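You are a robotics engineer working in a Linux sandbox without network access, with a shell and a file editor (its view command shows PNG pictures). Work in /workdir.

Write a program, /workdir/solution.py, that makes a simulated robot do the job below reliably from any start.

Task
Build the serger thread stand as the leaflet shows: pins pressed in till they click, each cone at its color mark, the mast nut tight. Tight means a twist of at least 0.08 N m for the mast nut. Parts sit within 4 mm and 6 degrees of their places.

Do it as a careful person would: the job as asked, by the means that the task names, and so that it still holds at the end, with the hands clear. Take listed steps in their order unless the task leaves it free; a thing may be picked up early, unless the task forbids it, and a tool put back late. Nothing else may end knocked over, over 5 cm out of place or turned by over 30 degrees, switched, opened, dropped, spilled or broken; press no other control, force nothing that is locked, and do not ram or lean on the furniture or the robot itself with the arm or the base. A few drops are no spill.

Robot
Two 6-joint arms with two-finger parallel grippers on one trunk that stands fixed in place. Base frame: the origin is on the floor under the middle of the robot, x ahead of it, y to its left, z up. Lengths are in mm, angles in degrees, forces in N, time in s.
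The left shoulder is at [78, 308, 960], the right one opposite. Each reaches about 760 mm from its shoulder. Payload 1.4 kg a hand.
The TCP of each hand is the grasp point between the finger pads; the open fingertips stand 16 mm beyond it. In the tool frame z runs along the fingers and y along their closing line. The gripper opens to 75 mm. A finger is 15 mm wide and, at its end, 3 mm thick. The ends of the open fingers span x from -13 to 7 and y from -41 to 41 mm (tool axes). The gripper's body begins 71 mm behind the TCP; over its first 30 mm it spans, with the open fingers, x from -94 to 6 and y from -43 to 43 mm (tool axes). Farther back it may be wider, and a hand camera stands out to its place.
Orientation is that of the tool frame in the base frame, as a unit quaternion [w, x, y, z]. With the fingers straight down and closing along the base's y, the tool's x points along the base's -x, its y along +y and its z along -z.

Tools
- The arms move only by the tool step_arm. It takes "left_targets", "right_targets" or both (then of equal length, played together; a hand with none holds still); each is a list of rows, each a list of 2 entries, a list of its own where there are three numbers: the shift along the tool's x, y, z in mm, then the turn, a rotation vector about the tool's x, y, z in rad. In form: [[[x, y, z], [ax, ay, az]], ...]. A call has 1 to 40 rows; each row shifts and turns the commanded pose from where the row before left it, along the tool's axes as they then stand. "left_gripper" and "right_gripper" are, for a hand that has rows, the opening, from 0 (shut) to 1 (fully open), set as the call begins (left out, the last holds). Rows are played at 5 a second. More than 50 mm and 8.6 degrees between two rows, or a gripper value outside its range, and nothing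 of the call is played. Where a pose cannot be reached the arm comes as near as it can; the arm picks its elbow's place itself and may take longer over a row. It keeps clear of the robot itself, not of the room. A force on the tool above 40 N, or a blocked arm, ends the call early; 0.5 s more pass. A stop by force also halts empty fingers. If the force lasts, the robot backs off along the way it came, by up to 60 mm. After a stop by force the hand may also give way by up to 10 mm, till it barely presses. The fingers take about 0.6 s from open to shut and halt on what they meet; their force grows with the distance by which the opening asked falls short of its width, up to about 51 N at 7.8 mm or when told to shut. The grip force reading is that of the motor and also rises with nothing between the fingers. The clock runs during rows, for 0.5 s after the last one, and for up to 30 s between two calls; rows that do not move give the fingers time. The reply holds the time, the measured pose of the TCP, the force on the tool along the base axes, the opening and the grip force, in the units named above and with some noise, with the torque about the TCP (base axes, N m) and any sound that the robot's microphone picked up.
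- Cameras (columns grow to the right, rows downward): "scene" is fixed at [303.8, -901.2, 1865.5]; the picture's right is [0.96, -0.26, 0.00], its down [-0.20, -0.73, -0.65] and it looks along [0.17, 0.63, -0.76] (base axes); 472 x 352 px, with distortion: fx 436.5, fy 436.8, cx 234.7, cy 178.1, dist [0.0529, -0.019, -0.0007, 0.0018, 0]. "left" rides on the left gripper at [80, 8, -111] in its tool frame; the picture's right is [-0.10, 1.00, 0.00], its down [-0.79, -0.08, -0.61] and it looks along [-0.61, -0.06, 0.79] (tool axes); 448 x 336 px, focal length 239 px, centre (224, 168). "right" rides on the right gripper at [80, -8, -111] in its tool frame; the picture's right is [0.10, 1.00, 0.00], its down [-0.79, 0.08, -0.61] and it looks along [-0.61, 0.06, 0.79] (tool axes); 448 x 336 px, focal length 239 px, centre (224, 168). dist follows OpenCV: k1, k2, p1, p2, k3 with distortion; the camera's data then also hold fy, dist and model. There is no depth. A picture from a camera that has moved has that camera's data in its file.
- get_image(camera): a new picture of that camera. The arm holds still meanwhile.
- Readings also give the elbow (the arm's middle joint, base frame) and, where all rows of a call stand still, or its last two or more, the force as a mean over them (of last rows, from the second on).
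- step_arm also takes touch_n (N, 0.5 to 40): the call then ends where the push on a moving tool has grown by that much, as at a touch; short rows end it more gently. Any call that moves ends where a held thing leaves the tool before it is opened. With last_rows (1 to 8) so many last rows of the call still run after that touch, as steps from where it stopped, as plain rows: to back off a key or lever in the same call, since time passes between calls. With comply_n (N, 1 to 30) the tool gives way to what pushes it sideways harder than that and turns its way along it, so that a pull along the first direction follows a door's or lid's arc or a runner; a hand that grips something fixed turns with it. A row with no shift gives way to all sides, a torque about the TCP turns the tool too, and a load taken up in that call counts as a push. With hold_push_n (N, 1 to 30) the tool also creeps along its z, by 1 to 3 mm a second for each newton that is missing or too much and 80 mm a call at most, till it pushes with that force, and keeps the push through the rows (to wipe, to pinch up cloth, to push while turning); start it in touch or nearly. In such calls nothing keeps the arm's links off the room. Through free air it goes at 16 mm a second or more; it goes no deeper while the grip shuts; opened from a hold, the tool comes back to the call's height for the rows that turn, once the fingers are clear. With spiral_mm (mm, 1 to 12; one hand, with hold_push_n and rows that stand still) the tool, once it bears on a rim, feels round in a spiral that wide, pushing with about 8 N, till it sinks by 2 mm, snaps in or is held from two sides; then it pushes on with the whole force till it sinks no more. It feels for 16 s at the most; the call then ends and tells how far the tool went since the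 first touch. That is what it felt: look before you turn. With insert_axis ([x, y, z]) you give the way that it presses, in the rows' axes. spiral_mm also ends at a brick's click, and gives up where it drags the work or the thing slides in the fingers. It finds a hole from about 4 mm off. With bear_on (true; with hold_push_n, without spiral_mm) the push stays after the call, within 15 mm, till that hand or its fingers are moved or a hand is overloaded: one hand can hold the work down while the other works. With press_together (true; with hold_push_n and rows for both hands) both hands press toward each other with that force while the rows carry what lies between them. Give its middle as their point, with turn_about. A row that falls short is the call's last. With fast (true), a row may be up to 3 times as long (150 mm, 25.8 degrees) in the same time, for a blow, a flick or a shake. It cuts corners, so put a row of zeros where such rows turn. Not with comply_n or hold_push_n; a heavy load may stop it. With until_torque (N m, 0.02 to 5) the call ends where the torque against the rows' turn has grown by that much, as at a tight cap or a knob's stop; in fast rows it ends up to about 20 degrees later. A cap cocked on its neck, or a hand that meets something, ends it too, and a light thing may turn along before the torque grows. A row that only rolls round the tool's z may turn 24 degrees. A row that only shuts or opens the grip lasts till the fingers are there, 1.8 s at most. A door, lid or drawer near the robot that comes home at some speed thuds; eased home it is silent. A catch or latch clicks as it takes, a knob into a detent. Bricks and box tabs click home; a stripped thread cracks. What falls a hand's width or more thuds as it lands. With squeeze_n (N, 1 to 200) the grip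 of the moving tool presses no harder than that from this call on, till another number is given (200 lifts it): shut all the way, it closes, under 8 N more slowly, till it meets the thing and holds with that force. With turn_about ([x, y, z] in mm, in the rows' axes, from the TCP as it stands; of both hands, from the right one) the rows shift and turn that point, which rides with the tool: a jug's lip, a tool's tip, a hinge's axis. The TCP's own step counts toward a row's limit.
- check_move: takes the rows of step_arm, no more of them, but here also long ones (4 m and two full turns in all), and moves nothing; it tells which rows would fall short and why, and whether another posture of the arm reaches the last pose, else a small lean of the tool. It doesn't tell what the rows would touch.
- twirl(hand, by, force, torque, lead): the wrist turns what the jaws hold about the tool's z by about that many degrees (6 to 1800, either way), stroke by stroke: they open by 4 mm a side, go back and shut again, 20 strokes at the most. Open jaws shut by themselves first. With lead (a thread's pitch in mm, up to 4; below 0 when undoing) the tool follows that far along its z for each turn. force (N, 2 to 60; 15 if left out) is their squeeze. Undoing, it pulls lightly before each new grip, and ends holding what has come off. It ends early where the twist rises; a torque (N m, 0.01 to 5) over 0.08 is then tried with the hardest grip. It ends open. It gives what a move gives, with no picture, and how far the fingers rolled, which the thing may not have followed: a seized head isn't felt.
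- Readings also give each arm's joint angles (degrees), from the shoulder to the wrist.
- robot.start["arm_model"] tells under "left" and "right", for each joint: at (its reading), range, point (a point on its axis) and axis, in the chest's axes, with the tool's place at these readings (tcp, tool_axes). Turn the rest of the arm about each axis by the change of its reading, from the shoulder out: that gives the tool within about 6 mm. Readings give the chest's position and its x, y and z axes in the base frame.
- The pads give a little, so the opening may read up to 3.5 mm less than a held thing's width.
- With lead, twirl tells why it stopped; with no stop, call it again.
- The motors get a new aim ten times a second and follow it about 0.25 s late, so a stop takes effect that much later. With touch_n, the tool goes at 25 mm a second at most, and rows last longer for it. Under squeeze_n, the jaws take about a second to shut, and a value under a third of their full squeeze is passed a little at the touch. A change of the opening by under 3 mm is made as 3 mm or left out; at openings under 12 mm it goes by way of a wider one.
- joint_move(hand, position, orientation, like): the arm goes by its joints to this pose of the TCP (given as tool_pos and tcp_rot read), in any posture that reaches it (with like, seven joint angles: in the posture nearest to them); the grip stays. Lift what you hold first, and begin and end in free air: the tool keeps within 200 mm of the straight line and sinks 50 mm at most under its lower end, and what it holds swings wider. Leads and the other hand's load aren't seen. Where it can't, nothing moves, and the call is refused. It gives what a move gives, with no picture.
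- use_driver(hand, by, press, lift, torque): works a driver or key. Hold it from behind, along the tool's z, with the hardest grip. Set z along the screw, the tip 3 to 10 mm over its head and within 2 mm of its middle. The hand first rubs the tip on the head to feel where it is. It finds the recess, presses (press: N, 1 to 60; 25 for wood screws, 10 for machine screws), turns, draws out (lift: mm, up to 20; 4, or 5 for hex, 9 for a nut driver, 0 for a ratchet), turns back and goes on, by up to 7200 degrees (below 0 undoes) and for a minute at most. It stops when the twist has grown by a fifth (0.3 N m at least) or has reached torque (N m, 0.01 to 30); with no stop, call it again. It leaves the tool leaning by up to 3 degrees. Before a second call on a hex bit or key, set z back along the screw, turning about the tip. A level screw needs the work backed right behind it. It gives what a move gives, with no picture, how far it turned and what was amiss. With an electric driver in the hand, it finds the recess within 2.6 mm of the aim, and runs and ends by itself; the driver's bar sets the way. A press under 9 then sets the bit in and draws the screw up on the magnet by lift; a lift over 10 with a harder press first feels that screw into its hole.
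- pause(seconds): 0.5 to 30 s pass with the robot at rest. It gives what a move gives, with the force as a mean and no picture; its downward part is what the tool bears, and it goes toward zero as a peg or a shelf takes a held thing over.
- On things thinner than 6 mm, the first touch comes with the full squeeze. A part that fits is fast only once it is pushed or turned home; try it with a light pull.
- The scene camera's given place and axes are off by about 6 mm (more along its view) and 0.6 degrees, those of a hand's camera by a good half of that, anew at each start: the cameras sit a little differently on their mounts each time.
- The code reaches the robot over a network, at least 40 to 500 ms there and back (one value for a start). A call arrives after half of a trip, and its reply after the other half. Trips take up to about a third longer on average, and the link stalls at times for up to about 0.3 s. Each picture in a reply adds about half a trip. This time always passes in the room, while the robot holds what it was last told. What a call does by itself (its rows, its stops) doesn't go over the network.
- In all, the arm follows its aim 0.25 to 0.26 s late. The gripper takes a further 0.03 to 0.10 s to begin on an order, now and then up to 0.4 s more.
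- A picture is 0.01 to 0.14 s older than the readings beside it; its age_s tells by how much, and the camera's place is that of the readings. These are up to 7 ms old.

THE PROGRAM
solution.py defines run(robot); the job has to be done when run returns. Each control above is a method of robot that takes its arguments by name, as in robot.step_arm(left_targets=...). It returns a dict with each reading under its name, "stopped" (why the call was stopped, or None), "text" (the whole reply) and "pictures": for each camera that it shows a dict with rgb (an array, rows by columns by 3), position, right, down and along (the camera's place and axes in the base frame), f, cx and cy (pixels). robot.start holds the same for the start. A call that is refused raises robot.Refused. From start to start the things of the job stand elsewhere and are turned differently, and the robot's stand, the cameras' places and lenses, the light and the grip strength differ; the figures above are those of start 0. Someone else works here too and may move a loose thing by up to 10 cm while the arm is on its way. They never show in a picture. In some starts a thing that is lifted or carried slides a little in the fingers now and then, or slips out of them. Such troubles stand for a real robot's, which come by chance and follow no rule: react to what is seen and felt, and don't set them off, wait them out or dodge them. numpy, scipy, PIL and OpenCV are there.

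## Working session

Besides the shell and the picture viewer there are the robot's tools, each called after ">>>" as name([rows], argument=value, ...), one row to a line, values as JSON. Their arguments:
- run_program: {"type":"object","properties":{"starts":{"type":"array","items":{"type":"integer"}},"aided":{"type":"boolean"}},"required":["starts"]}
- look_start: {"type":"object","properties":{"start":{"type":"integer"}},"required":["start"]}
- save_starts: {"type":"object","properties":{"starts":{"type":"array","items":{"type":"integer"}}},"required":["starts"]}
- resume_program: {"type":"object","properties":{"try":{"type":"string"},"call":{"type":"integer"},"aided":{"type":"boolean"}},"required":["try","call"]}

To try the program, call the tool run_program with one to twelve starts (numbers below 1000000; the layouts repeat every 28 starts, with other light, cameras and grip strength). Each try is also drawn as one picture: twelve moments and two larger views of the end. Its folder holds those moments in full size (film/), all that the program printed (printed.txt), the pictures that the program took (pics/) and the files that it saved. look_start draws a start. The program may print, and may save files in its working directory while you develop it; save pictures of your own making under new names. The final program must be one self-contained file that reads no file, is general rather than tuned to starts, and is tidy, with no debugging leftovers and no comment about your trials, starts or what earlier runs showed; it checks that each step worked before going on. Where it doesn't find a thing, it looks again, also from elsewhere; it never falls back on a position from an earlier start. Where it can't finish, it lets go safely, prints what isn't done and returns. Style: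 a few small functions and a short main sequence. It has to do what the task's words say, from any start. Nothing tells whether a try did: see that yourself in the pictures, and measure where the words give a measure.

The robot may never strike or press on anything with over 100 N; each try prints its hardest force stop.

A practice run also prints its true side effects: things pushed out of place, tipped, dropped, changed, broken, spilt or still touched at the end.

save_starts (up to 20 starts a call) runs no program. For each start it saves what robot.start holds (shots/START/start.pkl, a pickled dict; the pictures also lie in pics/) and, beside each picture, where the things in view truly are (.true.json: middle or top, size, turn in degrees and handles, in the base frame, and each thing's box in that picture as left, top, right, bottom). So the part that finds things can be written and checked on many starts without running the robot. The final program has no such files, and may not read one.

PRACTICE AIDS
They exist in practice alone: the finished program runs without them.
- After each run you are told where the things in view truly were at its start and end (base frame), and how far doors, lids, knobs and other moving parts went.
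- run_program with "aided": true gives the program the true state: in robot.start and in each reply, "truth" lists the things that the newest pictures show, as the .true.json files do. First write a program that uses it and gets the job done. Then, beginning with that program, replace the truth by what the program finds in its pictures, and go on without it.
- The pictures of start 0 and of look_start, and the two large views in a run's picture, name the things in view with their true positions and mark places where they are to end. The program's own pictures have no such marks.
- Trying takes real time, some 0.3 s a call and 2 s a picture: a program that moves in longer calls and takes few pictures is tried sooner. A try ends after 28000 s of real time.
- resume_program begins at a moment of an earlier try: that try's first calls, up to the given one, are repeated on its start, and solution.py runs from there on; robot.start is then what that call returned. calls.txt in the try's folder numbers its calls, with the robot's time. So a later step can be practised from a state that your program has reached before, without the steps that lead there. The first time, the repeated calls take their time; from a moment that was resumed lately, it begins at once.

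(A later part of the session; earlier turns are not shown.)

```bash
cd /workdir && cat src/d_arm.py src/e_plan.py
```

```text
# ---------------------------------------------------------------- arms

LAG = np.array([.17, .4, .35, .3, .22, .18])  # degrees by which friction holds each joint back
GIVE = np.degrees(1 / np.array([80, 80, 80, 10, 10, 10])) + .07  # degrees by which a joint yields to 1 N m
TRIM = 4.2  # the most degrees that are added to a joint's command to bring it to its place
ERRORS = np.r_[2, 2, 2, .01, .01, .045, .7, .7, .6, 3, 2.4, .06, .06, .06, .35, .35, 3, 3, 3, 8, .12,
               .08, .06, .08, .1, .1, .1]  # the usual sizes of those in Arm.error_model
MEMORY = np.repeat((70000, 3), (21, 6))  # the degrees of joint travel over which each of them holds
FOREARM = np.array([(0, 0, 0, 42.), (40, 0, 0, 40), (-60, 0, 0, 36), (-120, 0, 0, 36)])


class Trouble(Exception):
    """A step did not work."""


def between(a, b, mm=40., degrees=7.):
    """Poses along the straight way from a to b, without a."""
    v = untwist(inv(a) @ b)
    n = int(max(norm(v[:3]) / mm, np.degrees(norm(v[3:])) / degrees)) + 1
    return [a @ twist(v * k / n) for k in range(1, n + 1)]


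def as_rows(poses):
    steps = [untwist(inv(a) @ b) for a, b in zip(poses, poses[1:])]
    return [[step[:3].tolist(), step[3:].tolist()] for step in steps]


class Arm(Body):
    """An arm and its tool. The filter learns how the true tool differs from the readings."""

    def __init__(self, world, robot, trunk, name):
        self.robot, self.name, self.side = robot, name, 1 if name == 'left' else -1
        self.root = shift(60, 300 * self.side, 960)
        super().__init__(world, 'hand', shift(), np.diag(ERRORS ** 2), trunk)
        self.error, self.located = 0 * ERRORS, False
        self.q, self.way, self.load, self.span, self.opening = None, np.zeros(6), None, 0, None
        along, right = unit(np.array([-80, -8. * self.side, 104])), unit(np.array([-8. * self.side, 80, 0]))
        mount = shift(80, 8 * self.side, -111)
        mount[:3, :3] = np.c_[right, np.cross(along, right), along]
        self.camera = Body(world, 'camera', mount, adjoint(inv(mount)) @ spread((3.5, 2.5, 4), .06)
                           @ adjoint(inv(mount)).T + spread(0, .2), self)
        self.read(robot.start)
        self.aim, self.last, self.trim, self.lead = None, self.q, np.zeros(6), np.zeros(6)

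    def read(self, reply):
        w, x, y, z = reply[self.name + '_tcp_rot']
        self.reading = twist(np.r_[reply[self.name + '_tool_pos'], Rotation.from_quat([x, y, z, w]).as_rotvec()])
        self.force, self.joints = np.array(reply[self.name + '_contact_force']), reply[self.name + '_joint angles']
        self.torque, q = reply[self.name + '_wrist_torque'], solve(self.root, self.reading)[0]
        if self.q is not None:
            self.way = (self.way + (q - self.q) / .2).clip(-1, 1)
            keep = np.ones(len(self.world.cov))
            keep[self.slot] = own = np.exp(-norm(q - self.q) / MEMORY)
            self.world.cov *= np.outer(keep, keep)
            self.loosen(np.diag((1 - own ** 2) * ERRORS ** 2))
            self.error = self.error * own
        self.q, self.features = q, self.error_model(q, self.way)
        self.nudge(0)
        opening = reply[self.name + '_opening']
        if self.opening is None or abs(opening - self.opening) > .5:
            self.opening = opening
            Shape.__init__(self, hand(opening))

    def error_model(self, q, way):
        """The tool's twist for each error: its seat, joint offsets, sag, the shoulder's place, the reach at full stretch,
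        the first joint's play, jitter. The wrist's offsets leave the fingertips in place while they point down."""
        *frames, tool = links(self.root, q)
        places, axes = joint_axes(frames)
        J = np.radians(np.c_[np.cross(axes, tool[:3, 3] - places) @ tool[:3, :3], axes @ tool[:3, :3]].T)
        masses = [((places[1] + places[2]) / 2, 1, 1), ((places[2] + places[3]) / 2, 1, 2), (places[3], .4, 2),
                  (places[4], .4, 3), ((places[5] + tool[:3, 3]) / 2, .7, 5)]
        loads = [sum(m * np.cross(c - places[i], (0, 0, -.0098)) @ axes[i] for c, m, j in masses if j >= i) for i in range(6)]
        slides = np.vstack([tool[:3, :3].T, np.zeros((3, 3))])
        wrist = J[:, 3:5] + slides @ [(4.6, 0), (0, -1), (-.6, 0)]
        stretch = slides @ frames[0][:3, 0] * np.exp(-((q[2] - LIMITS[0, 2]) / 50) ** 2)
        return np.c_[np.eye(6), J[:, :3], wrist, (J * loads)[:, :5], slides, stretch, J[:, 0] * way[0], J]

    def levers(self, q, point):
        """The joint torques (N m) with which the arm pushes a point of the board down with 1 N."""
        places, axes = joint_axes(links(self.parent.pose @ self.root, q))
        return (axes * np.cross(point - places, (0, 0, -.001))).sum(-1)

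    def effect(self):
        return self.features

    def nudge(self, step):
        self.error = self.error + step
        self.local = self.reading @ twist(self.features @ self.error)

    def rough(self, T):
        """Joint angles and their room for tool poses on the board, with the error as it is now."""
        return solve(self.root, inv(self.parent.pose) @ T @ inv(self.local) @ self.reading)

    def angles(self, T, way=np.zeros(6)):
        """The joint readings at which the true tool is at T."""
        q = self.rough(T)[0]
        return solve(self.root, inv(self.parent.pose) @ T @ inv(twist(self.error_model(q, way) @ self.error)))[0]

    def call(self, tool, **arguments):
        try:
            reply = getattr(self.robot, tool)(**arguments)
        except self.robot.Refused as refusal:
            self.aim = None
            raise Trouble('the %s arm refused: %s' % (self.name, refusal))
        for arm in self.world.arms:
            if arm.name + '_tool_pos' in reply:
                arm.read(reply)
        return reply

    def step(self, rows, **options):
        """Plays rows. After a stop, or a row that falls short, the commanded pose is no longer known."""
        reply = self.call('step_arm', **{self.name + '_targets': rows}, **options)
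        if reply['stopped'] or self.has_dropped():
            self.aim = None
            raise Trouble('the %s arm was stopped: %s' % (self.name, reply['stopped'] or 'its hand is empty'))
        if 'short' in reply['text'] or 'commanded pose' in reply['text']:
            self.aim = None
        return reply['text']

    def has_dropped(self):
        return self.load and self.opening < self.span / 2

    def sync(self):
        """Makes the commanded pose known."""
        if self.aim is None:
            aim = self.reading
            x, y, z, w = Rotation.from_matrix(aim[:3, :3]).as_quat()
            self.call('joint_move', hand=self.name, position=aim[:3, 3].tolist(), orientation=[w, x, y, z], like=self.joints)
            self.aim = aim

    def play(self, qs, **options):
        """Commands these joint angles one after the other; returns the replies' text."""
        self.sync()
        poses = [self.aim]
        for q in qs:
            poses += between(poses[-1], links(self.root, q)[-1])
        rows, self.aim = as_rows(poses), poses[-1]
        return ' '.join(self.step(rows[k:k + 40], **options) for k in range(0, len(rows), 40))

    def follow(self, poses, force=0., point=(0, 0, 0), **options):
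        """Takes the tool through these poses, pushing a point down with this force and easing off at the end. The
        joints are soft and stick, so each is led by its friction and by what it will yield."""
        qs, commands = [self.angles(T, self.lead) for T in poses], []
        qs += qs[-1:] * (4 if force else 0)
        for q, push in zip(qs, np.interp(range(len(qs)), (-1, 3, len(qs) - 5, len(qs) - 2), (0, force, force, 0))):
            self.lead, self.last = (self.lead + (q - self.last) / .15).clip(-1, 1), q
            commands.append(q + self.trim + LAG * self.lead + GIVE * push * self.levers(q, np.array(point)))
        return self.play(commands, **options)

    def line(self, T, mm=12.):
        self.last = self.q
        self.follow(between(self.pose, T, mm))

    def settle(self, T, within):
        for _ in range(6):
            if norm((T - self.pose)[:3, 3]) < within:
                break
            self.sync()
            miss = self.angles(T, self.way) - self.q
            way = np.where(abs(miss) > .1, np.sign(miss), self.way)
            self.play([solve(self.root, self.aim)[0] + .7 * miss + .2 * LAG * (way - self.way)] * 2)

    def approach(self, T, point, within=.9):
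        """Brings a point of the tool down to its place. Each joint comes from the same side every time, so that its
        friction repeats and the error that is left can be trimmed away."""
        down = self.angles(T) - self.angles(shift(z=7) @ T)
        self.lead = np.where(down > -.1, 1., -1.)
        self.last, run = self.angles(T, self.lead), self.lead * np.maximum(abs(down), .5)
        for _ in range(3):
            self.play(self.last + self.trim + np.outer((-1, -1, 1, 1, 1), self.lead * LAG) - np.outer((1, 1, .6, .25, 0), run))
            self.trim = (self.trim + .55 * (self.last - self.q)).clip(-TRIM, TRIM)
            if norm((apply(T, [point]) - apply(self.pose, [point]))[0] * (1, 1, .3)) < within:
                break

    def grip(self, opening, squeeze=200):
        self.step(as_rows([shift()] * 4), squeeze_n=squeeze, **{self.name + '_gripper': min(float(opening) / 75, 1)})

    def outline(self, q, opening):
        """Balls around the hand, the forearm and the load for joint angles q (..., 6), and the tool's poses."""
        frames = links(self.parent.pose @ self.root, q)
        tool = frames[6] @ inv(self.reading) @ self.local
        return np.concatenate([carried(tool, hand_balls(opening, self.side)), carried(frames[3], FOREARM)], -2), tool

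    def obstacles(self, *ignored):
        return [b for b in self.world.present() if b is not self and b.parent is not self and b not in ignored]

    def free(self, a, b, ends, margin):
        """Whether the joints can go straight from a to b with this margin, or near a route's ends with theirs."""
        balls, tool = self.outline(np.vstack([ends, np.linspace(a, b, int(abs(b - a).max() / 2.5) + 2)]), self.opening)
        if self.load:
            balls = np.concatenate([balls, carried(tool @ self.load.local, self.load.balls())], -2)
        away = norm(tool[:, None, :3, 3] - tool[:2, :3, 3], axis=2)
        return all((gaps > (gaps[:2] + .15 * away).min(1).clip(None, margin) - .5).all()
                   for gaps in (body.gaps(balls) for body in self.obstacles()))

    def routes(self, goal):
        """Lists of joint angles that lead to the goal without touching anything: straight, or by ever wider ways."""
        random, ends, reached = self.world.random, np.array([self.q, goal]), ([self.q], [goal])
        if self.free(*ends, ends, 30):
            yield ends
        for attempt in range(300):
            size, margin, back = 40 + attempt % 100 * 2, 30 - attempt / 20, attempt % 3 / 2
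            lifts = shift(*size * (random.normal(size=(2, 3)) * .4 + np.array([-.3, 0, 1]) * (1 - back)).T)
            vias = solve(self.root, lifts @ links(self.root, ends)[-1] @ shift(z=-size * back))[0]
            vias += random.normal(size=(2, 6)) * size * .08
            for k, via in enumerate(vias.clip(LIMITS[0] + (6, 6, 21, 6, 6, 6), LIMITS[1] - 7)):
                if self.free(ends[k], via, ends, margin):
                    reached[k].append(via)
                    for other in reached[1 - k][-6:]:
                        if self.free(via, other, ends, margin):
                            yield [self.q, other, via, goal] if k else [self.q, via, other, goal]
                            break

    def travel(self, T):
        """Goes to a pose, resting at each corner, by a route that the robot itself finds in reach."""
        self.sync()
        for stops in itertools.islice(self.routes(self.angles(T)), 6):
            legs = [np.linspace(a, b, int(abs(b - a).max() / 4.5) + 2) for a, b in zip(stops, stops[1:])]
            qs = np.vstack([leg[np.r_[1:len(leg), -1, -1]] for leg in legs])[:-2]
            qs[-1] += LAG * (stops[-1] - stops[-2]).clip(-1, 1)
            samples = links(self.root, qs[::-1 - len(qs) // 40][::-1])[-1]
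            if 'short' not in self.call('check_move', **{self.name + '_targets': as_rows([self.aim, *samples])})['text']:
                return self.play(qs)
        raise Trouble('no free way for the %s arm' % self.name)

    def park(self):
        T = self.parent.pose @ shift(290, 450 * self.side, 1000) @ turn('y', -15) @ DOWN
        if norm((T - self.pose)[:3, 3]) > 30:
            self.travel(T)

    def snap(self):
        """A picture, once the soft arm has come to rest and has been read again."""
        self.call('pause', seconds=.5)
        return Shot(self.call('get_image', camera=self.name)['pictures'][self.name]['rgb'])

    def forget(self):
        """Forgets what has been learnt of the arm's errors, all but where the tool is now."""
        self.error = ERRORS * (np.linalg.pinv(self.features * ERRORS) @ self.features @ self.error)
        self.put(self.pose, np.diag(ERRORS ** 2), self.parent)

    def take_in(self, shot, loose=()):
        """Fits a picture to the map, and keeps the best of several tries if it fits badly. The later tries seek the
        arm's error afresh, and have to fit far better. If none fits, the map stays as it was."""
        world, loose = self.world, list(loose)
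        anchors = [b for b in world.fixed + world.parts if b.known and b not in loose]
        best, before = -10, world.state()
        kept = before
        for afresh in [False] * 2 * self.located + [True] * 4:
            world.restore(before)
            if afresh:
                self.forget()
            fitting, seen = world.update(shot, self.camera, anchors, loose)
            proof = fitting - .45 * seen - 70 * afresh
            if proof > best:
                best, kept = proof, world.state()
                if fitting > .6 * seen - 20:
                    break
        world.restore(kept)
        if kept is not before:
            self.located, shot.pose, shot.hands = True, self.camera.pose, [arm.frozen() for arm in world.arms]

    @property
    def other(self):
        return self.world.arms[self.side > 0]


# ---------------------------------------------------------------- grasps and plans

# For each kind: the turn about its axis that leaves it the same, and where to grip it (place, width, cost).
GRIPS = {
    'pin': (15, [(shift(z=74), 11.4, 0), (shift(z=50), 11.4, .1), (shift(z=26), 11.4, .15)]),
    'holder': (15, [(shift(z=23.5), 38.5, 0)]),
    'cone': (15, [(shift(z=72), 46, 0), (shift(z=38), 52, .1), (shift(z=16), 55, .2), (shift(z=7), 55, .25)]
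             + [(shift(23.3, 0, 6) @ turn('z', way), 11, .3) for way in (90, -90)]),
    'mast': (90, [(shift(z=z), 18.6, cost) for z, cost in ((97, .03), (80, 0), (45, .1))]),
    'extension': (90, [(shift(z=82), 19.4, 0), (shift(z=40), 11.8, .1), (shift(z=15), 11.8, .15)]),
    'bar': (180, [(shift(0, y, 6) @ way, width, abs(y) / 600 + (width < 20) / 8) for y in (-97, -32, 32, 97)
                  for way, width in ((turn('z', 90), 20.2), (turn('x', 90), 12), (turn('x', -90), 12))]),
    'nut': (15, [(shift(z=10), 27, 0)]),
}
HOLLOW = lathe((21.2, -20), (21.2, 0), (17, 34))  # the inside of a cone's foot, which takes a finger
SPARE = 22  # by how much the fingers open wider than a part
Grasp = namedtuple('Grasp', 'arm tool width')
Plan = namedtuple('Plan', 'score first second meeting')


def spins(kind):
    return turn('z', np.arange(0, 360, GRIPS[kind][0]))


@functools.lru_cache(None)
def grasps(kind):
    """All tool poses in a part's frame (spin, variant), and each variant's width and cost."""
    table, part = [], Shape(SHAPES[kind])
    for (place, width, cost), back in itertools.product(GRIPS[kind][1], (0, 6, 11)):
        tools = place @ turn('y', np.arange(0, 360, 6)) @ shift(z=-back)
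        balls = carried(tools, np.vstack([hand_balls(width + 2, 0), (70, 0, -98, 40)]))
        free = (part.gaps(balls[..., None, :]) > 0) | (HOLLOW.distance(balls[..., :3]) < -balls[..., 3]) & (kind == 'cone')
        table += [(tool, width, cost + back / 80) for tool in tools[free.all(-1)]]
    tools, widths, costs = map(np.array, zip(*table))
    return spins(kind)[:, None] @ tools, widths, costs


def rate(arm, tools, widths, rise, part, force=0):
    """How well an arm can work at these tool poses, come to them, rise and press: up to 1; below 0 it can't."""
    q, room = arm.rough(np.array([tools, tools @ shift(z=-45), shift(z=rise) @ tools]))
    room, score = room.min(0), np.full(tools.shape[:-2], -1.)
    obstacles = [b for b in arm.obstacles(part, arm.other) if b.kind != 'leaflet']
    for width in np.unique(widths):
        some = (room > 2) & (widths == width)
        if some.any():
            gap = clearance(arm.outline(q[:, some], min(width + SPARE, 75))[0], obstacles).min(0)
            score[some] = np.where(gap > 1, np.minimum(room[some] / 12, 1) * np.minimum(.5 + gap / 14, 1), -1)
    across = (-arm.side * apply(inv(arm.parent.pose), tools[..., None, :3, 3])[..., 0, 1]).clip(0)
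    ease = 1 - .0015 * abs(q[0, ..., 4:]).sum(-1) - across / 2000 - .15 * (1 + tools[..., 2, 2])
    if force:
        ease *= np.minimum(strength(arm, q[0], tools[..., None, :3, 3]) / force, 1) ** 2
    return np.where(score > 0, score * ease, -1)


def strength(arm, q, point):
    """The downward force that the wrist can keep up without being taken for blocked."""
    torques = arm.levers(q, point)
    spare = np.where(torques > 0, LIMITS[1] - q, q - LIMITS[0]) / GIVE
    return (np.minimum(spare, 3.7) / (abs(torques) + 1e-6))[..., 3:].min(-1)


def ratings(part, pose, rise, force=0):
    """For both arms: the score of every grasp of the part at this pose. Those like one that has failed count less."""
    tools, widths, costs = grasps(part.kind)
    tools, merit = pose @ tools, 1 - costs
    for miss in part.misses:
        merit = merit * np.where((abs(tools - miss) < (.35, .35, .35, 35)).all((-1, -2)), .6, 1)
    return [rate(arm, tools, widths, rise, part, force) * merit for arm in part.world.arms]


def plan_direct(part, here, there):
    tools, widths, _ = grasps(part.kind)
    for arm, a, b in zip(part.world.arms, here, there):
        scores = a.clip(0) * b.max(0).clip(0)
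        spin, k = np.unravel_index(scores.argmax(), scores.shape)
        yield Plan(np.sqrt(scores.max()), Grasp(arm, tools[spin, k], widths[k]), None, None)


def meeting(first, second, part):
    """A pose in the air at which both hands reach their grasps of the part, and how well they do."""
    world = part.world
    poses = shift(*world.random.uniform((280, -100, 930), (480, 100, 1100), (1200, 3)).T)
    poses[:, :3, :3] = Rotation.from_quat(world.random.normal(size=(1200, 4))).as_matrix()
    poses = world.trunk.pose @ poses @ shift(*-part.middle)
    reached = [g.arm.rough(np.array([poses @ g.tool, poses @ g.tool @ shift(z=-60)])) for g in (first, second)]
    score = np.min([room.min(0) for _, room in reached], axis=0).clip(None, 25) / 25 - poses[:, 2, 3] / 2000
    for k in np.argsort(-score)[:8]:
        balls = np.vstack([g.arm.outline(q[0, k], 75)[0] for g, (q, _) in zip((first, second), reached)])
        if clearance(np.vstack([balls, carried(poses[k], part.balls())]), first.arm.obstacles(part, second.arm)) > 19:
            return score[k], poses[k]
    return -1, None


def plan_handover(part, here, there):
    tools, widths, _ = grasps(part.kind)
    random, openings = part.world.random, np.linspace(widths.min(), min(widths.max() + SPARE, 75), 3)
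    swept = Shape([solid for opening in openings for solid in hand(opening)])
    for giver, a, b in zip(part.world.arms, here, there[::-1]):
        if min(a.max(), b.max()) <= 0:
            continue
        i, j = (random.choice(np.flatnonzero(s.max(0) > 0), 2500) for s in (a, b))
        firsts, seconds = tools[a.argmax(0)[i], i], tools[random.integers(len(tools), size=2500), j]
        apart = shift(z=np.array([[0], [0], [45]])) @ inv(firsts) @ seconds @ shift(z=np.array([[0], [-45], [0]]))
        gap = swept.gaps(carried(apart, np.vstack([hand_balls(w, -giver.side) for w in openings]))).min(0)
        scores = np.sqrt(a.max(0)[i] * b.max(0)[j]) * np.minimum(.3 + gap / 15, 1) * (gap > 1)
        for k in np.argsort(-scores)[:30]:
            if scores[k] > 0:
                first, second = Grasp(giver, firsts[k], widths[i[k]]), Grasp(giver.other, seconds[k], widths[j[k]])
                ease, pose = meeting(first, second, part)
                yield Plan(.7 * scores[k] * min(ease + .3, 1), first, second, pose)


def plan(part, here, there, enough=.45):
    """The best way to take a part from one place to another, with one hand or from hand to hand."""
    best = max(plan_direct(part, here, there), key=lambda p: p.score)
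    if best.score < enough:
        best = max([best, *plan_handover(part, here, there)], key=lambda p: p.score)
    return best


def rests(part, heading=None):
    """Free places on the mat, between the arms, where a part can be put down: with a heading, on its side."""
    middle, spots = part.world.trunk.pose[:2, 3] + (400, 0), grid(np.arange(-140, 141, 10), np.arange(-380, 381, 20))
    lying = heading is not None or part.kind in ('pin', 'mast', 'extension')
    poses = shift(*spots.T) @ turn('z', 90 * (lying and part.kind != 'bar') + (heading or 0)) @ postures(part.kind)[lying][0][0]
    gaps = clearance(carried(poses, part.balls() + (0, 0, 0, 20)), things(part))
    costs = np.where(gaps > -5, norm(spots - middle, axis=1) - 5 * gaps, np.inf)
    for _ in range(6):
        k = costs.argmin()
        if costs[k] < np.inf:
            yield poses[k]
        costs[norm(spots - spots[k], axis=1) < 70] = np.inf


def plan_relay(part, here, there):
    """The best place to put a part down on its way, and the plan to get it there."""
    options = [(0, None, None)]
    for rest in rests(part):
        middle = ratings(part, rest, 30)
        second = plan(part, middle, there)
        if second.score > options[-1][0]:
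            first = plan(part, here, middle)
            options = sorted(options + [(min(first.score, second.score), first, rest)], key=lambda o: o[0])
        if options[-1][0] > .5:
            break
    return options[-1]
```

```bash
cd /workdir && cat src/g_find.py src/x_log.py src/x_dbg.py
```

```text
# ---------------------------------------------------------------- finding things

def fixture(world, kind, solids, parent=None):
    body = Body(world, kind, shift(), spread(0, 0), parent)
    Shape.__init__(body, solids)
    return body


def mat_pose(arms, shots):
    """The rectangle that covers the most pink and the least wood, in the robot's frame."""
    uv, votes, bins = grid(np.arange(4, 448, 6), np.arange(4, 336, 6)), [], np.arange(-1200, 1201, 10)
    for arm, shot in zip(arms, shots):
        camera = arm.local @ arm.camera.local
        rays = np.c_[(uv - CENTRE) / FOCAL, np.ones(len(uv))] @ camera[:3, :3].T
        pink, wood, _, dark = (sample(shot.colours, layer, uv) for layer in range(4))
        points = camera[:3, 3] + rays * (HEIGHT - camera[2, 3]) / rays[:, 2:]
        votes.append(np.c_[points, pink - wood - .15][(rays[:, 2] < -.2) & (dark == 0)])
    votes, options = np.vstack(votes), []
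    for yaw in range(-30, 31, 3):
        x, y, _ = apply(turn('z', -yaw), votes[:, :3]).T
        cells = np.histogram2d(x, y, (bins, bins), weights=votes[:, 3])[0]
        cover = cv2.GaussianBlur(cv2.boxFilter(cells, -1, (MAT[1] // 5, MAT[0] // 5), normalize=False), (0, 0), 1.5)
        i, j = np.unravel_index(cover.argmax(), cover.shape)
        options.append((cover.max(), turn('z', yaw) @ shift(bins[i], bins[j], HEIGHT)))
    return max(options, key=lambda o: o[0])[1]


def find_board(world, shots):
    """Finds the mat with the base and the racks on it, from higher up if need be."""
    for attempt in range(6):
        board = mat_pose(world.arms, shots)
        world.trunk.put(inv(board), adjoint(board) @ spread((20, 20, 6), (.3, 1, 3)) @ adjoint(board).T)
        for body in world.fixed:
            body.known = True
        for arm, shot in zip(world.arms, shots):
            arm.take_in(shot)
        if any(arm.located for arm in world.arms):
            return [shot for shot in shots if shot.pose is not None]
        for body in world.fixed:
            body.known = False
        for arm in world.arms:
            arm.travel(world.trunk.pose @ shift(280, arm.side * (180 + 40 * attempt), 1070) @ turn('y', -4 * attempt) @ DOWN)
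        shots = [arm.snap() for arm in world.arms]
    raise Trouble('cannot find the base')


def map_world(robot):
    """Sets up the map: the arms, their cameras by the fingers in view, the board and what has to be kept clear of."""
    world = World()
    world.trunk = Body(world, 'trunk', shift(), spread(0, 0))
    world.arms = [Arm(world, robot, world.trunk, name) for name in ('left', 'right')]
    world.fixed, world.parts = [fixture(world, kind, SHAPES[kind]) for kind in ('mat', 'racks', 'base', 'socket')], []
    shots = [Shot(robot.start['pictures'][arm.name]['rgb']) for arm in world.arms]
    for arm, shot in zip(world.arms, shots):
        tips = fixture(world, 'fingers', fingers(arm.opening), arm)
        for _ in range(2):
            world.update(shot, arm.camera, [tips], [])
        tips.known = False
    shots = find_board(world, shots)
    fixture(world, 'ground', [box((-205, 600), (-700, 700), (-60, TABLE), 500), box((-175, 175), (-420, 420), (-60, -.2), 500)])
    shoulders = [lathe((55, 861), (55, 1010), x=60, y=y, sides=8) for y in (-300, 300)]
    fixture(world, 'ground', [box((-100, 165), (-460, 460), (500, 861), 500), *shoulders], world.trunk)
    fixture(world, 'leaflet', [box((230, 600), (-400, 220), (TABLE, 300), 500)])
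    return world, shots


def view(arm, target, swing=0, tilt=0, distance=330, floor=150):
    """Looks at the target, with the hand swung round it and tilted by about so many degrees."""
    turns, tilts, far = arm.world.random.uniform((-80, -15, .7), (80, 55, 1.5), (2000, 3)).T
    x, y, _ = target - (arm.parent.pose @ arm.root)[:3, 3]
    cameras = turn('z', np.degrees(np.arctan2(y, x)) + turns) @ turn('y', -tilts) @ DOWN @ arm.camera.local
    cameras[:, :3, 3] = target - distance * far[:, None] * (cameras[:, :3, :3] @ (0, -.3, .95))
    tools = cameras @ inv(arm.camera.local)
    q, room = arm.rough(tools)
    costs = abs(turns - swing) / 50 + abs(tilts - tilt) / 50 + 3 * abs(far - 1) + (10 - room).clip(0) / 5
    for k in np.argsort(np.where((room > 4) & (tools[:, 2, 3] > floor), costs, np.inf))[:60]:
        if room[k] > 4 and clearance(arm.outline(q[k], arm.opening)[0], arm.obstacles()) > 29:
            with contextlib.suppress(Trouble):
                arm.travel(tools[k])
                shot = look(arm)
                return None if shot.pose is None else shot


CELL, STOREY = 5, 7  # the search's steps across the table and upward
CELLS = np.stack(np.meshgrid(np.arange(-195, 400, CELL), np.arange(-545, 560, CELL), indexing='ij'), -1)


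def top_at(x, y):
    """The height of the table, the mat or the base."""
    return np.select([(abs(x - ROW) < 50) & (abs(y) < 180), (abs(x) < MAT[0]) & (abs(y) < MAT[1])], [DECK, 0], TABLE)


@functools.lru_cache(None)
def postures(kind):
    """Each way in which a part can rest on a top: its poses by heading, with points inside it and around it."""
    shape, random = Shape(SHAPES[kind]), np.random.default_rng(0)
    hull = Solid(np.vstack([s.corners for s in shape.solids]) - shape.middle, 500)
    points = random.uniform(shape.low - 14, shape.high + 14, (5000, 3))
    depth, found = np.min([s.distance(points) for s in shape.solids], axis=0), []
    for ray in (0, 0, -1), (1, 0, 0), (0, 0, 1):
        *normal, drop = hull.planes[(hull.planes[:, :3] @ ray / -hull.planes[:, 3]).argmax()]
        axis = unit(np.cross(normal, (0, 0, -1)) + (1e-6, 0, 0))
        pose = twist(np.r_[0, 0, -drop, axis * np.arccos(-normal[2])]) @ shift(*-shape.middle)
        step = np.clip(450 / norm(apply(pose, shape.edges[:, :3])[:, :2], axis=1).max(), 0, 30)
        around = points[(depth > 7) & (depth < 14) & (apply(pose, points)[:, 2] > 2)]
        found.append((turn('z', np.arange(0, GRIPS[kind][0] if ray[2] else 360, step)) @ pose, points[depth < -2.5][:40], around[:40]))
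    return found


def colour_space(part, shots, storeys):
    """For places above the top: the share of the pictures that show the part's colour there."""
    world, heights = part.world, np.arange(storeys)[:, None, None] * STOREY + top_at(*CELLS.T).T
    points = np.c_[np.tile(CELLS.reshape(-1, 2), (storeys, 1)), heights.ravel()]
    seen = [apply(inv(shot.pose), points) for shot in shots]
    inside = np.array([(abs(pixels(p) - CENTRE) < CENTRE).all(1) & (p[:, 2] > 0) for p in seen])
    hits = inside * np.array([sample(shot.colours, part.layer, pixels(p)) for shot, p in zip(shots, seen)])
    some = np.flatnonzero(hits.any(0))
    bodies = [b for b in world.present() if b.kind != 'hand']
    for k, shot in enumerate(shots):
        eye, ahead = shot.pose[:3, 3], some[inside[k, some]]
        inside[k, ahead] = ~covered(eye, points[ahead], bodies + shot.hands)
        ahead = np.flatnonzero(hits[k] * inside[k])
        inside[k, ahead] = ~covered(eye, 3 * points[ahead] - 2 * eye, [b for b in bodies if b.colour == part.colour])
    return ((hits * inside).sum(0) / (inside.sum(0) + .3)).reshape(heights.shape).astype(np.float32)


def guesses(part, shots, near):
    """For each posture, the poses at which the part would fill a patch of its colour best, either way round."""
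    kinds = postures(part.kind)
    space = np.pad(colour_space(part, shots, int(max(part.high[2], 2 * part.high[0]) + 18) // STOREY), ((0, 2), (40, 40), (40, 40)))
    for poses, inside, around in kinds:
        scores = np.zeros((len(poses), *CELLS.shape[:2]), np.float32)
        for score, pose in zip(scores, poses):
            for points, weight in (inside, 1), (around, -.6):
                for i, j, k in (apply(pose, points) / (CELL, CELL, STOREY) + (40.5, 40.5, .5)).astype(int):
                    score += space[k, i:i + score.shape[0], j:j + score.shape[1]] * np.float32(weight / len(points))
        best = scores.max(0) * ((CELLS[..., 0] < 235) | (CELLS[..., 1] > 190))
        best *= 1 if near is None else norm(CELLS - near[:2], axis=2) < 150
        for _ in range(3):
            i, j = np.unravel_index(best.argmax(), best.shape)
            for way in (0, 180)[:1 + (abs(poses[0, 2, 2]) < .9)] if best[i, j] > .25 else ():
                yield shift(*CELLS[i, j], top_at(*CELLS[i, j])) @ turn('z', way) @ poses[scores[:, i, j].argmax()]
            best[norm(CELLS - CELLS[i, j], axis=2) < 35] = 0


def sight(part, shot):
    """What a picture would show of a part. Edges within its silhouette count less."""
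    T, others = inv(shot.pose) @ part.pose, [b for b in part.world.present() if b.kind != 'hand'] + shot.hands
    points, normals, weights, layers = part.world.visible(shot.pose, part, others)
    beside = 2 * (apply(T, points) + np.c_[normals, 0 * weights] * 2)
    inner = covered(shot.pose[:3, 3], apply(shot.pose, beside), [part])
    return shot, T, points, normals, weights * np.where(inner, .3, 1), layers


def things(part):
    return [b for b in part.world.present() if b is not part and b.kind not in ('mat', 'ground', 'leaflet', 'hand')]


def lies_level(part, pose):
    """Whether a part at this pose is free on a level top. On a step or against something it can be tilted."""
    balls = carried(shift(z=6) @ pose, part.balls())
    return np.ptp(top_at(*(balls[:, :2] * [[[1.02]], [[.98]]]).T)) == 0 and clearance(balls, things(part)) > 2


def refine(part, pose, shots, nested):
    """Fits a guessed pose to the pictures that show the most of it; returns its score and the pose.
    Unless it is nested in its seat, a part overlaps nothing."""
    turns = 900 / norm(part.high - part.low)
    doubt = spread((6, 6, .4), (.5, .5, turns)) if lies_level(part, pose) else spread((6, 6, 5), turns)
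    for size in 1, .7, .5, .3:
        part.local = pose
        sights = sorted([sight(part, shot) for shot in shots], key=lambda s: -s[4].sum())[:4]
        sights = [s for s in sights if s[4].sum() > 5]
        if not sights:
            return 0, pose
        A = adjoint(inv(pose) @ shift(*apply(pose, [part.middle])[0]))
        step, score = part.world.climb(A @ doubt @ A.T * size ** 2, sights, 200)
        pose, shots = pose @ twist(step), [s[0] for s in sights]
    score *= (1 - 8 / (8 + sum(s[4].sum() for s in sights))) * (1 if len(sights) > 1 else .55)
    solid = [b for b in part.world.present() if b.kind not in ('hand', 'leaflet')]
    overlap = 0 if nested else max(-4 - clearance(carried(pose, part.balls()), solid), 0)
    return score - .03 * (1 - pose[2, 2]) - .15 * overlap, pose


def candidates(part, shots, near=None, hints=()):
    """The scores and poses of what may be the part in these pictures, the best first."""
    part.known, before = False, part.local
    poses = (*hints, *guesses(part, shots, near)) if shots else ()
    options = [refine(part, pose, shots, k < len(hints)) for k, pose in enumerate(poses)]
    return sorted([(.3, before), *options], key=lambda o: -o[0])


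def locate(part, *where):
    """Searches the pictures for a part; returns whether it is on the map now."""
    score, pose = candidates(part, *where)[0]
    if part.kind == 'bar' and pose[2, 2] < 0:
        pose = pose @ shift(z=part.high[2]) @ turn('y', 180)
    part.put(pose, spread(1.5, 150 / norm(part.high - part.low)))
    part.known = score > (.72 if part.kind == 'nut' else .6)
    return part.known


def bore_shows(nut, shot):
    """Above 0 if a picture shows the nut's bore on the face where the map has it, below 0 if on the other one."""
    T = inv(shot.pose) @ nut.pose
    eye = inv(T)[:3, 3]
    z = nut.high[2] * (eye[2] > 0)
    disc, ring = grid(range(-3, 4), range(-3, 4), [z]), apply(turn('z', np.arange(0, 360, 30)), [(7.5, 0, z)])[:, 0]
    inner, outer = (sample(shot.rgb.mean(2)[None], 0, pixels(apply(T, points))) for points in (disc, ring))
    dark = np.clip(.7 - np.percentile(inner, 15) / (np.percentile(outer, 30) + 1), -.25, .5)
    return max(abs(unit(eye - (0, 0, z))[2]) - .35, 0) * (-dark if z else dark)


def read_marks(world, shots):
    """The colour of the mark at each hole."""
    points, votes = grid([2], np.add.outer(HOLES, (-8, 0, 8)).ravel(), [DECK + .5]), 0
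    for shot in shots:
        seen = apply(inv(shot.pose), points)
        shown = (abs(pixels(seen) - CENTRE) < CENTRE).all(1) & ~covered(shot.pose[:3, 3], points, world.present())
        votes += np.array([sample(shot.colours, list(COLOURS).index(c), pixels(seen)) * shown for c in THREADS])
    votes = votes.reshape(4, 4, 3).sum(2)
    return [THREADS[k] for k in max(itertools.permutations(range(4)), key=lambda order: votes[order, range(4)].sum())]


SPOTS = [(-70, 170, 0), (-110, 360, 0), (20, 310, -40), (220, 300, -10), (80, 330, 35),
         (-70, -150, 0), (20, -300, 40), (200, -400, -20), (130, -330, 0), (-60, -380, -30), (-110, -440, 20)]


def survey(world, vary=0):
    """Pictures of the whole table."""
    shots = []
    for x, y, swing in SPOTS + vary * world.random.normal(size=(len(SPOTS), 3)):
        arm = world.arms[int(y < 0)]
        arm.other.park()
        shots.append(view(arm, np.array([x, y, 0]), swing, vary))
    return [shot for shot in shots if shot]


def circle(part, distance, floor):
    """Pictures of a part's place from four sides."""
    world, target = part.world, apply(part.pose, [part.middle])[0]
    arm = world.arms[int(target[1] < world.trunk.pose[1, 3])]
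    arm.other.park()
    shots = [view(arm, target, swing, tilt, distance, floor) for swing, tilt in ((-60, 30), (0, 0), (0, 35), (60, 30))]
    return [shot for shot in shots if shot]


def places(part):
    """Where to look for a part: where it was last, then at the likeliest spots of ever new surveys."""
    yield part.pose
    for vary in 12, 24, 36:
        tried = []
        for _, pose in candidates(part, survey(part.world, vary)):
            if len(tried) < 3 and all(norm((pose - other)[:3, 3]) > 80 for other in tried):
                tried.append(pose)
                yield pose


def search(part, *hints):
    """Finds a part that is not on the map. The nut is then seen from close by, to tell which way up it is."""
    last = part.pose
    for place in places(part):
        part.local = place
        shots = circle(part, 300, 150)
        if locate(part, shots, place[:3, 3], (last, *hints)) and part.kind == 'nut':
            close = circle(part, 150, 35)
            locate(part, close + shots * (len(close) < 2), part.pose[:3, 3], [part.pose])
            if sum(bore_shows(part, shot) for shot in close) < 0:
                part.local = part.pose @ shift(z=part.high[2]) @ turn('x', 180)
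        if part.known:
            part.steady = norm((part.pose - last)[:3, 3]) < 5
            return
    part.local = last
    raise Trouble('cannot find the ' + part.kind)

class Proxy:
    def __init__(self, robot, n=0): self._r, self.start, self.Refused, self.n, self.last, self.truth = robot, robot.start, robot.Refused, n, robot.start, []
    def __getattr__(self, k):
        def f(**a):
            r = getattr(self._r, k)(**a); self.n += 1
            if 't' in r: self.last = r
            if 'truth' in r: self.truth = r['truth']
            odd = [l for l in r['text'].split('\n') if k != 'get_image' and ('short' in l or not l.startswith(('left', 'right', 'chest', 't:', 'stops so', 'stopped in', 'truth', 'every row'))) and l.strip()]
            if odd or r.get('stopped'): print('      #%d %s: %s | %s' % (self.n, k, r.get('stopped'), ' '.join(odd)[:300]))
            return r
        return f

class Pick(pickle.Pickler):
    def persistent_id(self, o):
        if isinstance(o, Proxy): return 'robot'
        if isinstance(o, type) and globals().get(o.__name__) is o: return 'class ' + o.__name__
def checkpoint(w, tag):
    n = w.arms[0].robot.n
    with open('ck%04d.pkl' % n, 'wb') as f: Pick(f).dump((w, COUNT[0]))
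    print('CHECKPOINT', n, tag, 't', w.arms[0].robot.last['t'])
def restore(robot, folder, n):
    proxy = Proxy(robot, n)
    class U(pickle.Unpickler):
        def persistent_load(self, k): return proxy if k == 'robot' else globals()[k[6:]]
    w, COUNT[0] = U(open('/workdir/runs/%s/ck%04d.pkl' % (folder, n), 'rb')).load()
    return w

def wrap(owner, name, after=None, before=None):
    get = (lambda: owner[name]) if isinstance(owner, dict) else (lambda: getattr(owner, name))
    f = get()
    def g(*a, **k):
        s = before(*a, **k) if before else None
        r = f(*a, **k)
        if after: after(r, s, *a, **k)
        return r
    if isinstance(owner, dict): owner[name] = g
    else: setattr(owner, name, g)

def terr(b):
    w = b.world; ts = [t for t in w.arms[0].robot.truth if NAMES.get(t['name']) == b.kind and 'centre' in t]
    if not ts or w.o is None: return -1
    return min(norm(t['centre'] - w.o - apply(b.pose, [b.middle])[0]) for t in ts)
def _look(shot, s, arm, *loose):
    w = arm.world; bs = list(dict.fromkeys(w.fixed + list(loose) + [a.load for a in w.arms if a.load]))
    print('  look', COUNT[0], '#%d' % arm.robot.n, arm.name, 'tool', deg(inv(s[0]) @ arm.pose), ' '.join('%s %.2f' % (b.kind, b.match) for b in w.fixed if b.seen > 4),
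          *['| %s m%.2f s%.0f e%.1f %s' % (b.kind, b.match, b.seen, terr(b), deg(inv(s[1][b]) @ b.local)) for b in bs if b not in w.fixed and b in s[1]],
          *['| low %s%s m%.2f s%.0f e%.1f' % (b.kind, '*' * b.done, b.match, b.seen, terr(b)) for b in w.parts if b.known and b not in bs and b.seen > 10 and b.match < .45])
    if shot.pose is None: print('  NO FIT'); shot.pose = arm.camera.pose; overlay(w, shot, arm.name); shot.pose = None
    else: overlay(w, shot, arm.name)
wrap(globals(), 'look', _look, lambda arm, *l: (arm.pose, {b: b.local for b in arm.world.parts}))
def _rel(m): return deg(inv(m.host.pose @ m.seat) @ m.part.pose)
wrap(Mating, 'hover', lambda r, s, m: print('    hover', np.array(m.offset), _rel(m), 'calls', m.arm.robot.n - s, 'trim', m.arm.trim), lambda m: m.arm.robot.n)
wrap(Mating, 'push', lambda r, s, m, h, f, *a: print('    push #%d to %.1f with %.0f:' % (m.arm.robot.n, h[-1], f), _rel(m), 'F', m.arm.force, 'open', m.arm.opening))
wrap(globals(), 'seize', lambda r, s, g, p: print('   seized', p.kind, 'width', g.arm.opening, 'of', g.width, 'miss', deg(inv(p.pose @ g.tool) @ g.arm.pose)))
def _gr(g, p): return '%s at %s dir %s w %.0f' % (g.arm.name, g.tool[:3, 3].round(), g.tool[:3, 2], g.width) if g else ''
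wrap(globals(), 'fetch', None, lambda p, how: print(' fetch', p.kind, p.pose[:3, 3].round(), 'score %.2f' % how.score, _gr(how.first, p), '->', _gr(how.second, p), '' if how.meeting is None else how.meeting[:3, 3].round()))
wrap(globals(), 'put_down', None, lambda arm, rest: print(' put down at', rest[:3, 3]))
wrap(globals(), 'plan_strokes', lambda r, s, nut, seat: print(' strokes', _gr(r[0], nut), r[1]))
wrap(Screwing, 'inspect', lambda r, s, m: print('    top: nut', m.nut.pose[:3, 3], 'bar', m.bar.pose[:3, 3], 'heading %.1f' % (-2 - m.skew())))
wrap(Screwing, 'stroke', lambda r, s, m: print('    stroke #%d torque' % m.arm.robot.n, m.arm.torque, 'twist %.2f' % r, 'idle', np.array([np.median(t) if m.height < 2.5 else t[-1] for t in m.idle]), 'turned %.0f' % m.turned, 'open', m.arm.opening))
wrap(globals(), 'colour_shown', lambda r, s, p, shot: print('    colour', p.kind, '%.2f e%.1f' % (r, terr(p))))
FITS_ = []
wrap(World, 'update', lambda r, s, *a: FITS_.append('%d/%d' % r))
wrap(Arm, 'take_in', lambda r, s, *a: len(FITS_) > 1 and print('   tries', *FITS_), lambda *a: FITS_.clear())
SCORES = []
wrap(globals(), 'refine', lambda r, s, *a: SCORES.append(r[0]))
def _locate(r, s, part, shots, *a, **k):
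    print(' locate', part.kind, part.colour, r, np.sort(SCORES)[::-1][:3], apply(part.pose, [part.middle])[0].round(), 'axis', part.pose[:3, 2], 'e%.1f' % terr(part)); SCORES.clear()
wrap(globals(), 'locate', _locate)
wrap(globals(), 'read_marks', lambda r, s, *a: print(' marks', r))
wrap(globals(), 'bore_shows', lambda r, s, *a: print('    bore %.2f' % r))


# ---- development only
import pickle, time, sys, types, glob, os, traceback
from PIL import Image
np.set_printoptions(precision=2, suppress=True, linewidth=200)
NAMES = {'cone holder': 'holder', 'serger cone': 'cone', 'spool pin': 'pin', 'steel mast': 'mast', 'mast extension': 'extension',
         'thread guide bar': 'bar', 'mast nut': 'nut'}
COUNT = [0]
def deg(T):
    return untwist(T) * [1, 1, 1, 57.3, 57.3, 57.3]
def overlay(world, shot, tag=''):
    im = cv2.resize(shot.rgb, None, fx=2, fy=2, interpolation=cv2.INTER_CUBIC)
    for b in world.present():
        if b.kind in ('hand', 'ground', 'leaflet'): continue
        p = world.visible(shot.pose, b)[0]
        for u, v in (pixels(apply(inv(shot.pose) @ b.pose, p)) + .5) * 2 - .5:
            cv2.circle(im, (int(u * 16), int(v * 16)), 9, (255, 0, 0) if b.parent is None else (0, 255, 0), -1, cv2.LINE_AA, 4)
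    im = np.ascontiguousarray(im[::-1, ::-1]); cv2.putText(im, '%d %s' % (COUNT[0], tag), (5, 25), 0, .8, (255, 255, 0), 2)
    Image.fromarray(im).save('o%03d.jpg' % COUNT[0], quality=88); COUNT[0] += 1
```

>>> run_program(starts=[383,385], aided=true)

```text
start 383: the program ran to its end; ended at 1950 s after 1113 calls; force stops 0; side effects: none; picture: runs/041_start383/film.png
truly, at the start (base frame, mm): cone holder middle [437.0, -201.0, 768.0], turned 117.0 degrees; serger cone middle [540.0, 367.0, 803.0], turned 6.0 degrees; cone holder middle [348.0, -378.0, 768.0], turned -166.0 degrees; serger cone middle [438.0, 389.0, 803.0], turned -176.0 degrees; cone holder middle [520.0, -225.0, 768.0], turned -90.0 degrees; serger cone middle [495.0, 291.0, 803.0], turned -2.0 degrees; cone holder middle [614.0, -247.0, 763.0], turned 62.0 degrees; serger cone middle [425.0, 283.0, 803.0], turned -90.0 degrees; steel mast middle [350.0, -210.0, 806.0], turned -90.0 degrees; mast extension middle [350.0, -270.0, 807.0], turned -90.0 degrees; thread guide bar middle [300.0, 23.0, 757.0], turned -104.0 degrees; spool pin middle [345.0, 395.0, 799.0], turned -90.0 degrees; spool pin middle [345.0, 349.0, 799.0], turned -90.0 degrees; spool pin middle [345.0, 303.0, 799.0], turned -90.0 degrees; spool pin middle [345.0, 257.0, 799.0], turned -90.0 degrees; mast nut middle [461.0, -384.0, 759.0], turned 4.0 degrees
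truly, at the end (base frame, mm): cone holder middle [460.0, 168.0, 790.0], turned 159.0 degrees; serger cone middle [459.0, 169.0, 829.0], turned -25.0 degrees; serger cone middle [459.0, 86.0, 829.0], turned 140.0 degrees; cone holder middle [459.0, -108.0, 790.0], turned -93.0 degrees; serger cone middle [459.0, -25.0, 829.0], turned -44.0 degrees; cone holder middle [460.0, -26.0, 790.0], turned 81.0 degrees; serger cone middle [458.0, -108.0, 829.0], turned -132.0 degrees; steel mast middle [460.0, 30.0, 828.0], turned 0.0 degrees; mast extension middle [460.0, 30.0, 919.0], turned -88.0 degrees; thread guide bar middle [460.0, 30.0, 959.0], turned -92.0 degrees; mast nut middle [460.0, 30.0, 973.0], turned -48.0 degrees

start 385: the program ran to its end; ended at 2557 s after 1259 calls; force stops 0; side effects: none; picture: runs/041_start385/film.png
truly, at the start (base frame, mm): cone holder middle [530.0, -275.0, 768.0], turned -90.0 degrees; serger cone middle [615.0, 325.0, 803.0], turned -90.0 degrees; cone holder middle [380.0, -231.0, 768.0], turned 39.0 degrees; serger cone middle [525.0, 325.0, 803.0], turned -90.0 degrees; cone holder middle [637.0, -254.0, 768.0], turned 80.0 degrees; serger cone middle [655.0, 233.0, 803.0], turned 54.0 degrees; cone holder middle [668.0, -375.0, 768.0], turned 66.0 degrees; serger cone middle [525.0, 233.0, 803.0], turned -90.0 degrees; steel mast middle [450.0, -260.0, 806.0], turned -90.0 degrees; mast extension middle [450.0, -320.0, 807.0], turned -90.0 degrees; thread guide bar middle [363.0, 117.0, 757.0], turned 98.0 degrees; spool pin middle [445.0, 345.0, 799.0], turned -90.0 degrees; spool pin middle [445.0, 299.0, 799.0], turned -90.0 degrees; spool pin middle [445.0, 207.0, 799.0], turned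 -90.0 degrees; mast nut middle [348.0, -342.0, 759.0], turned 39.0 degrees; thread stand project board middle [515.0, -20.0, 754.0], turned -90.0 degrees
truly, at the end (base frame, mm): cone holder middle [559.0, -158.0, 790.0], turned -121.0 degrees; serger cone middle [559.0, 119.0, 829.0], turned -103.0 degrees; serger cone middle [559.0, 36.0, 829.0], turned -122.0 degrees; cone holder middle [559.0, 36.0, 790.0], turned 76.0 degrees; serger cone middle [560.0, -76.0, 829.0], turned -23.0 degrees; cone holder middle [559.0, -76.0, 790.0], turned 96.0 degrees; serger cone middle [558.0, -157.0, 829.0], turned -121.0 degrees; steel mast middle [560.0, -20.0, 828.0], turned -92.0 degrees; mast extension middle [560.0, -20.0, 919.0], turned -93.0 degrees; thread guide bar middle [560.0, -20.0, 959.0], turned 88.0 degrees; mast nut middle [560.0, -20.0, 973.0], turned -34.0 degrees
```

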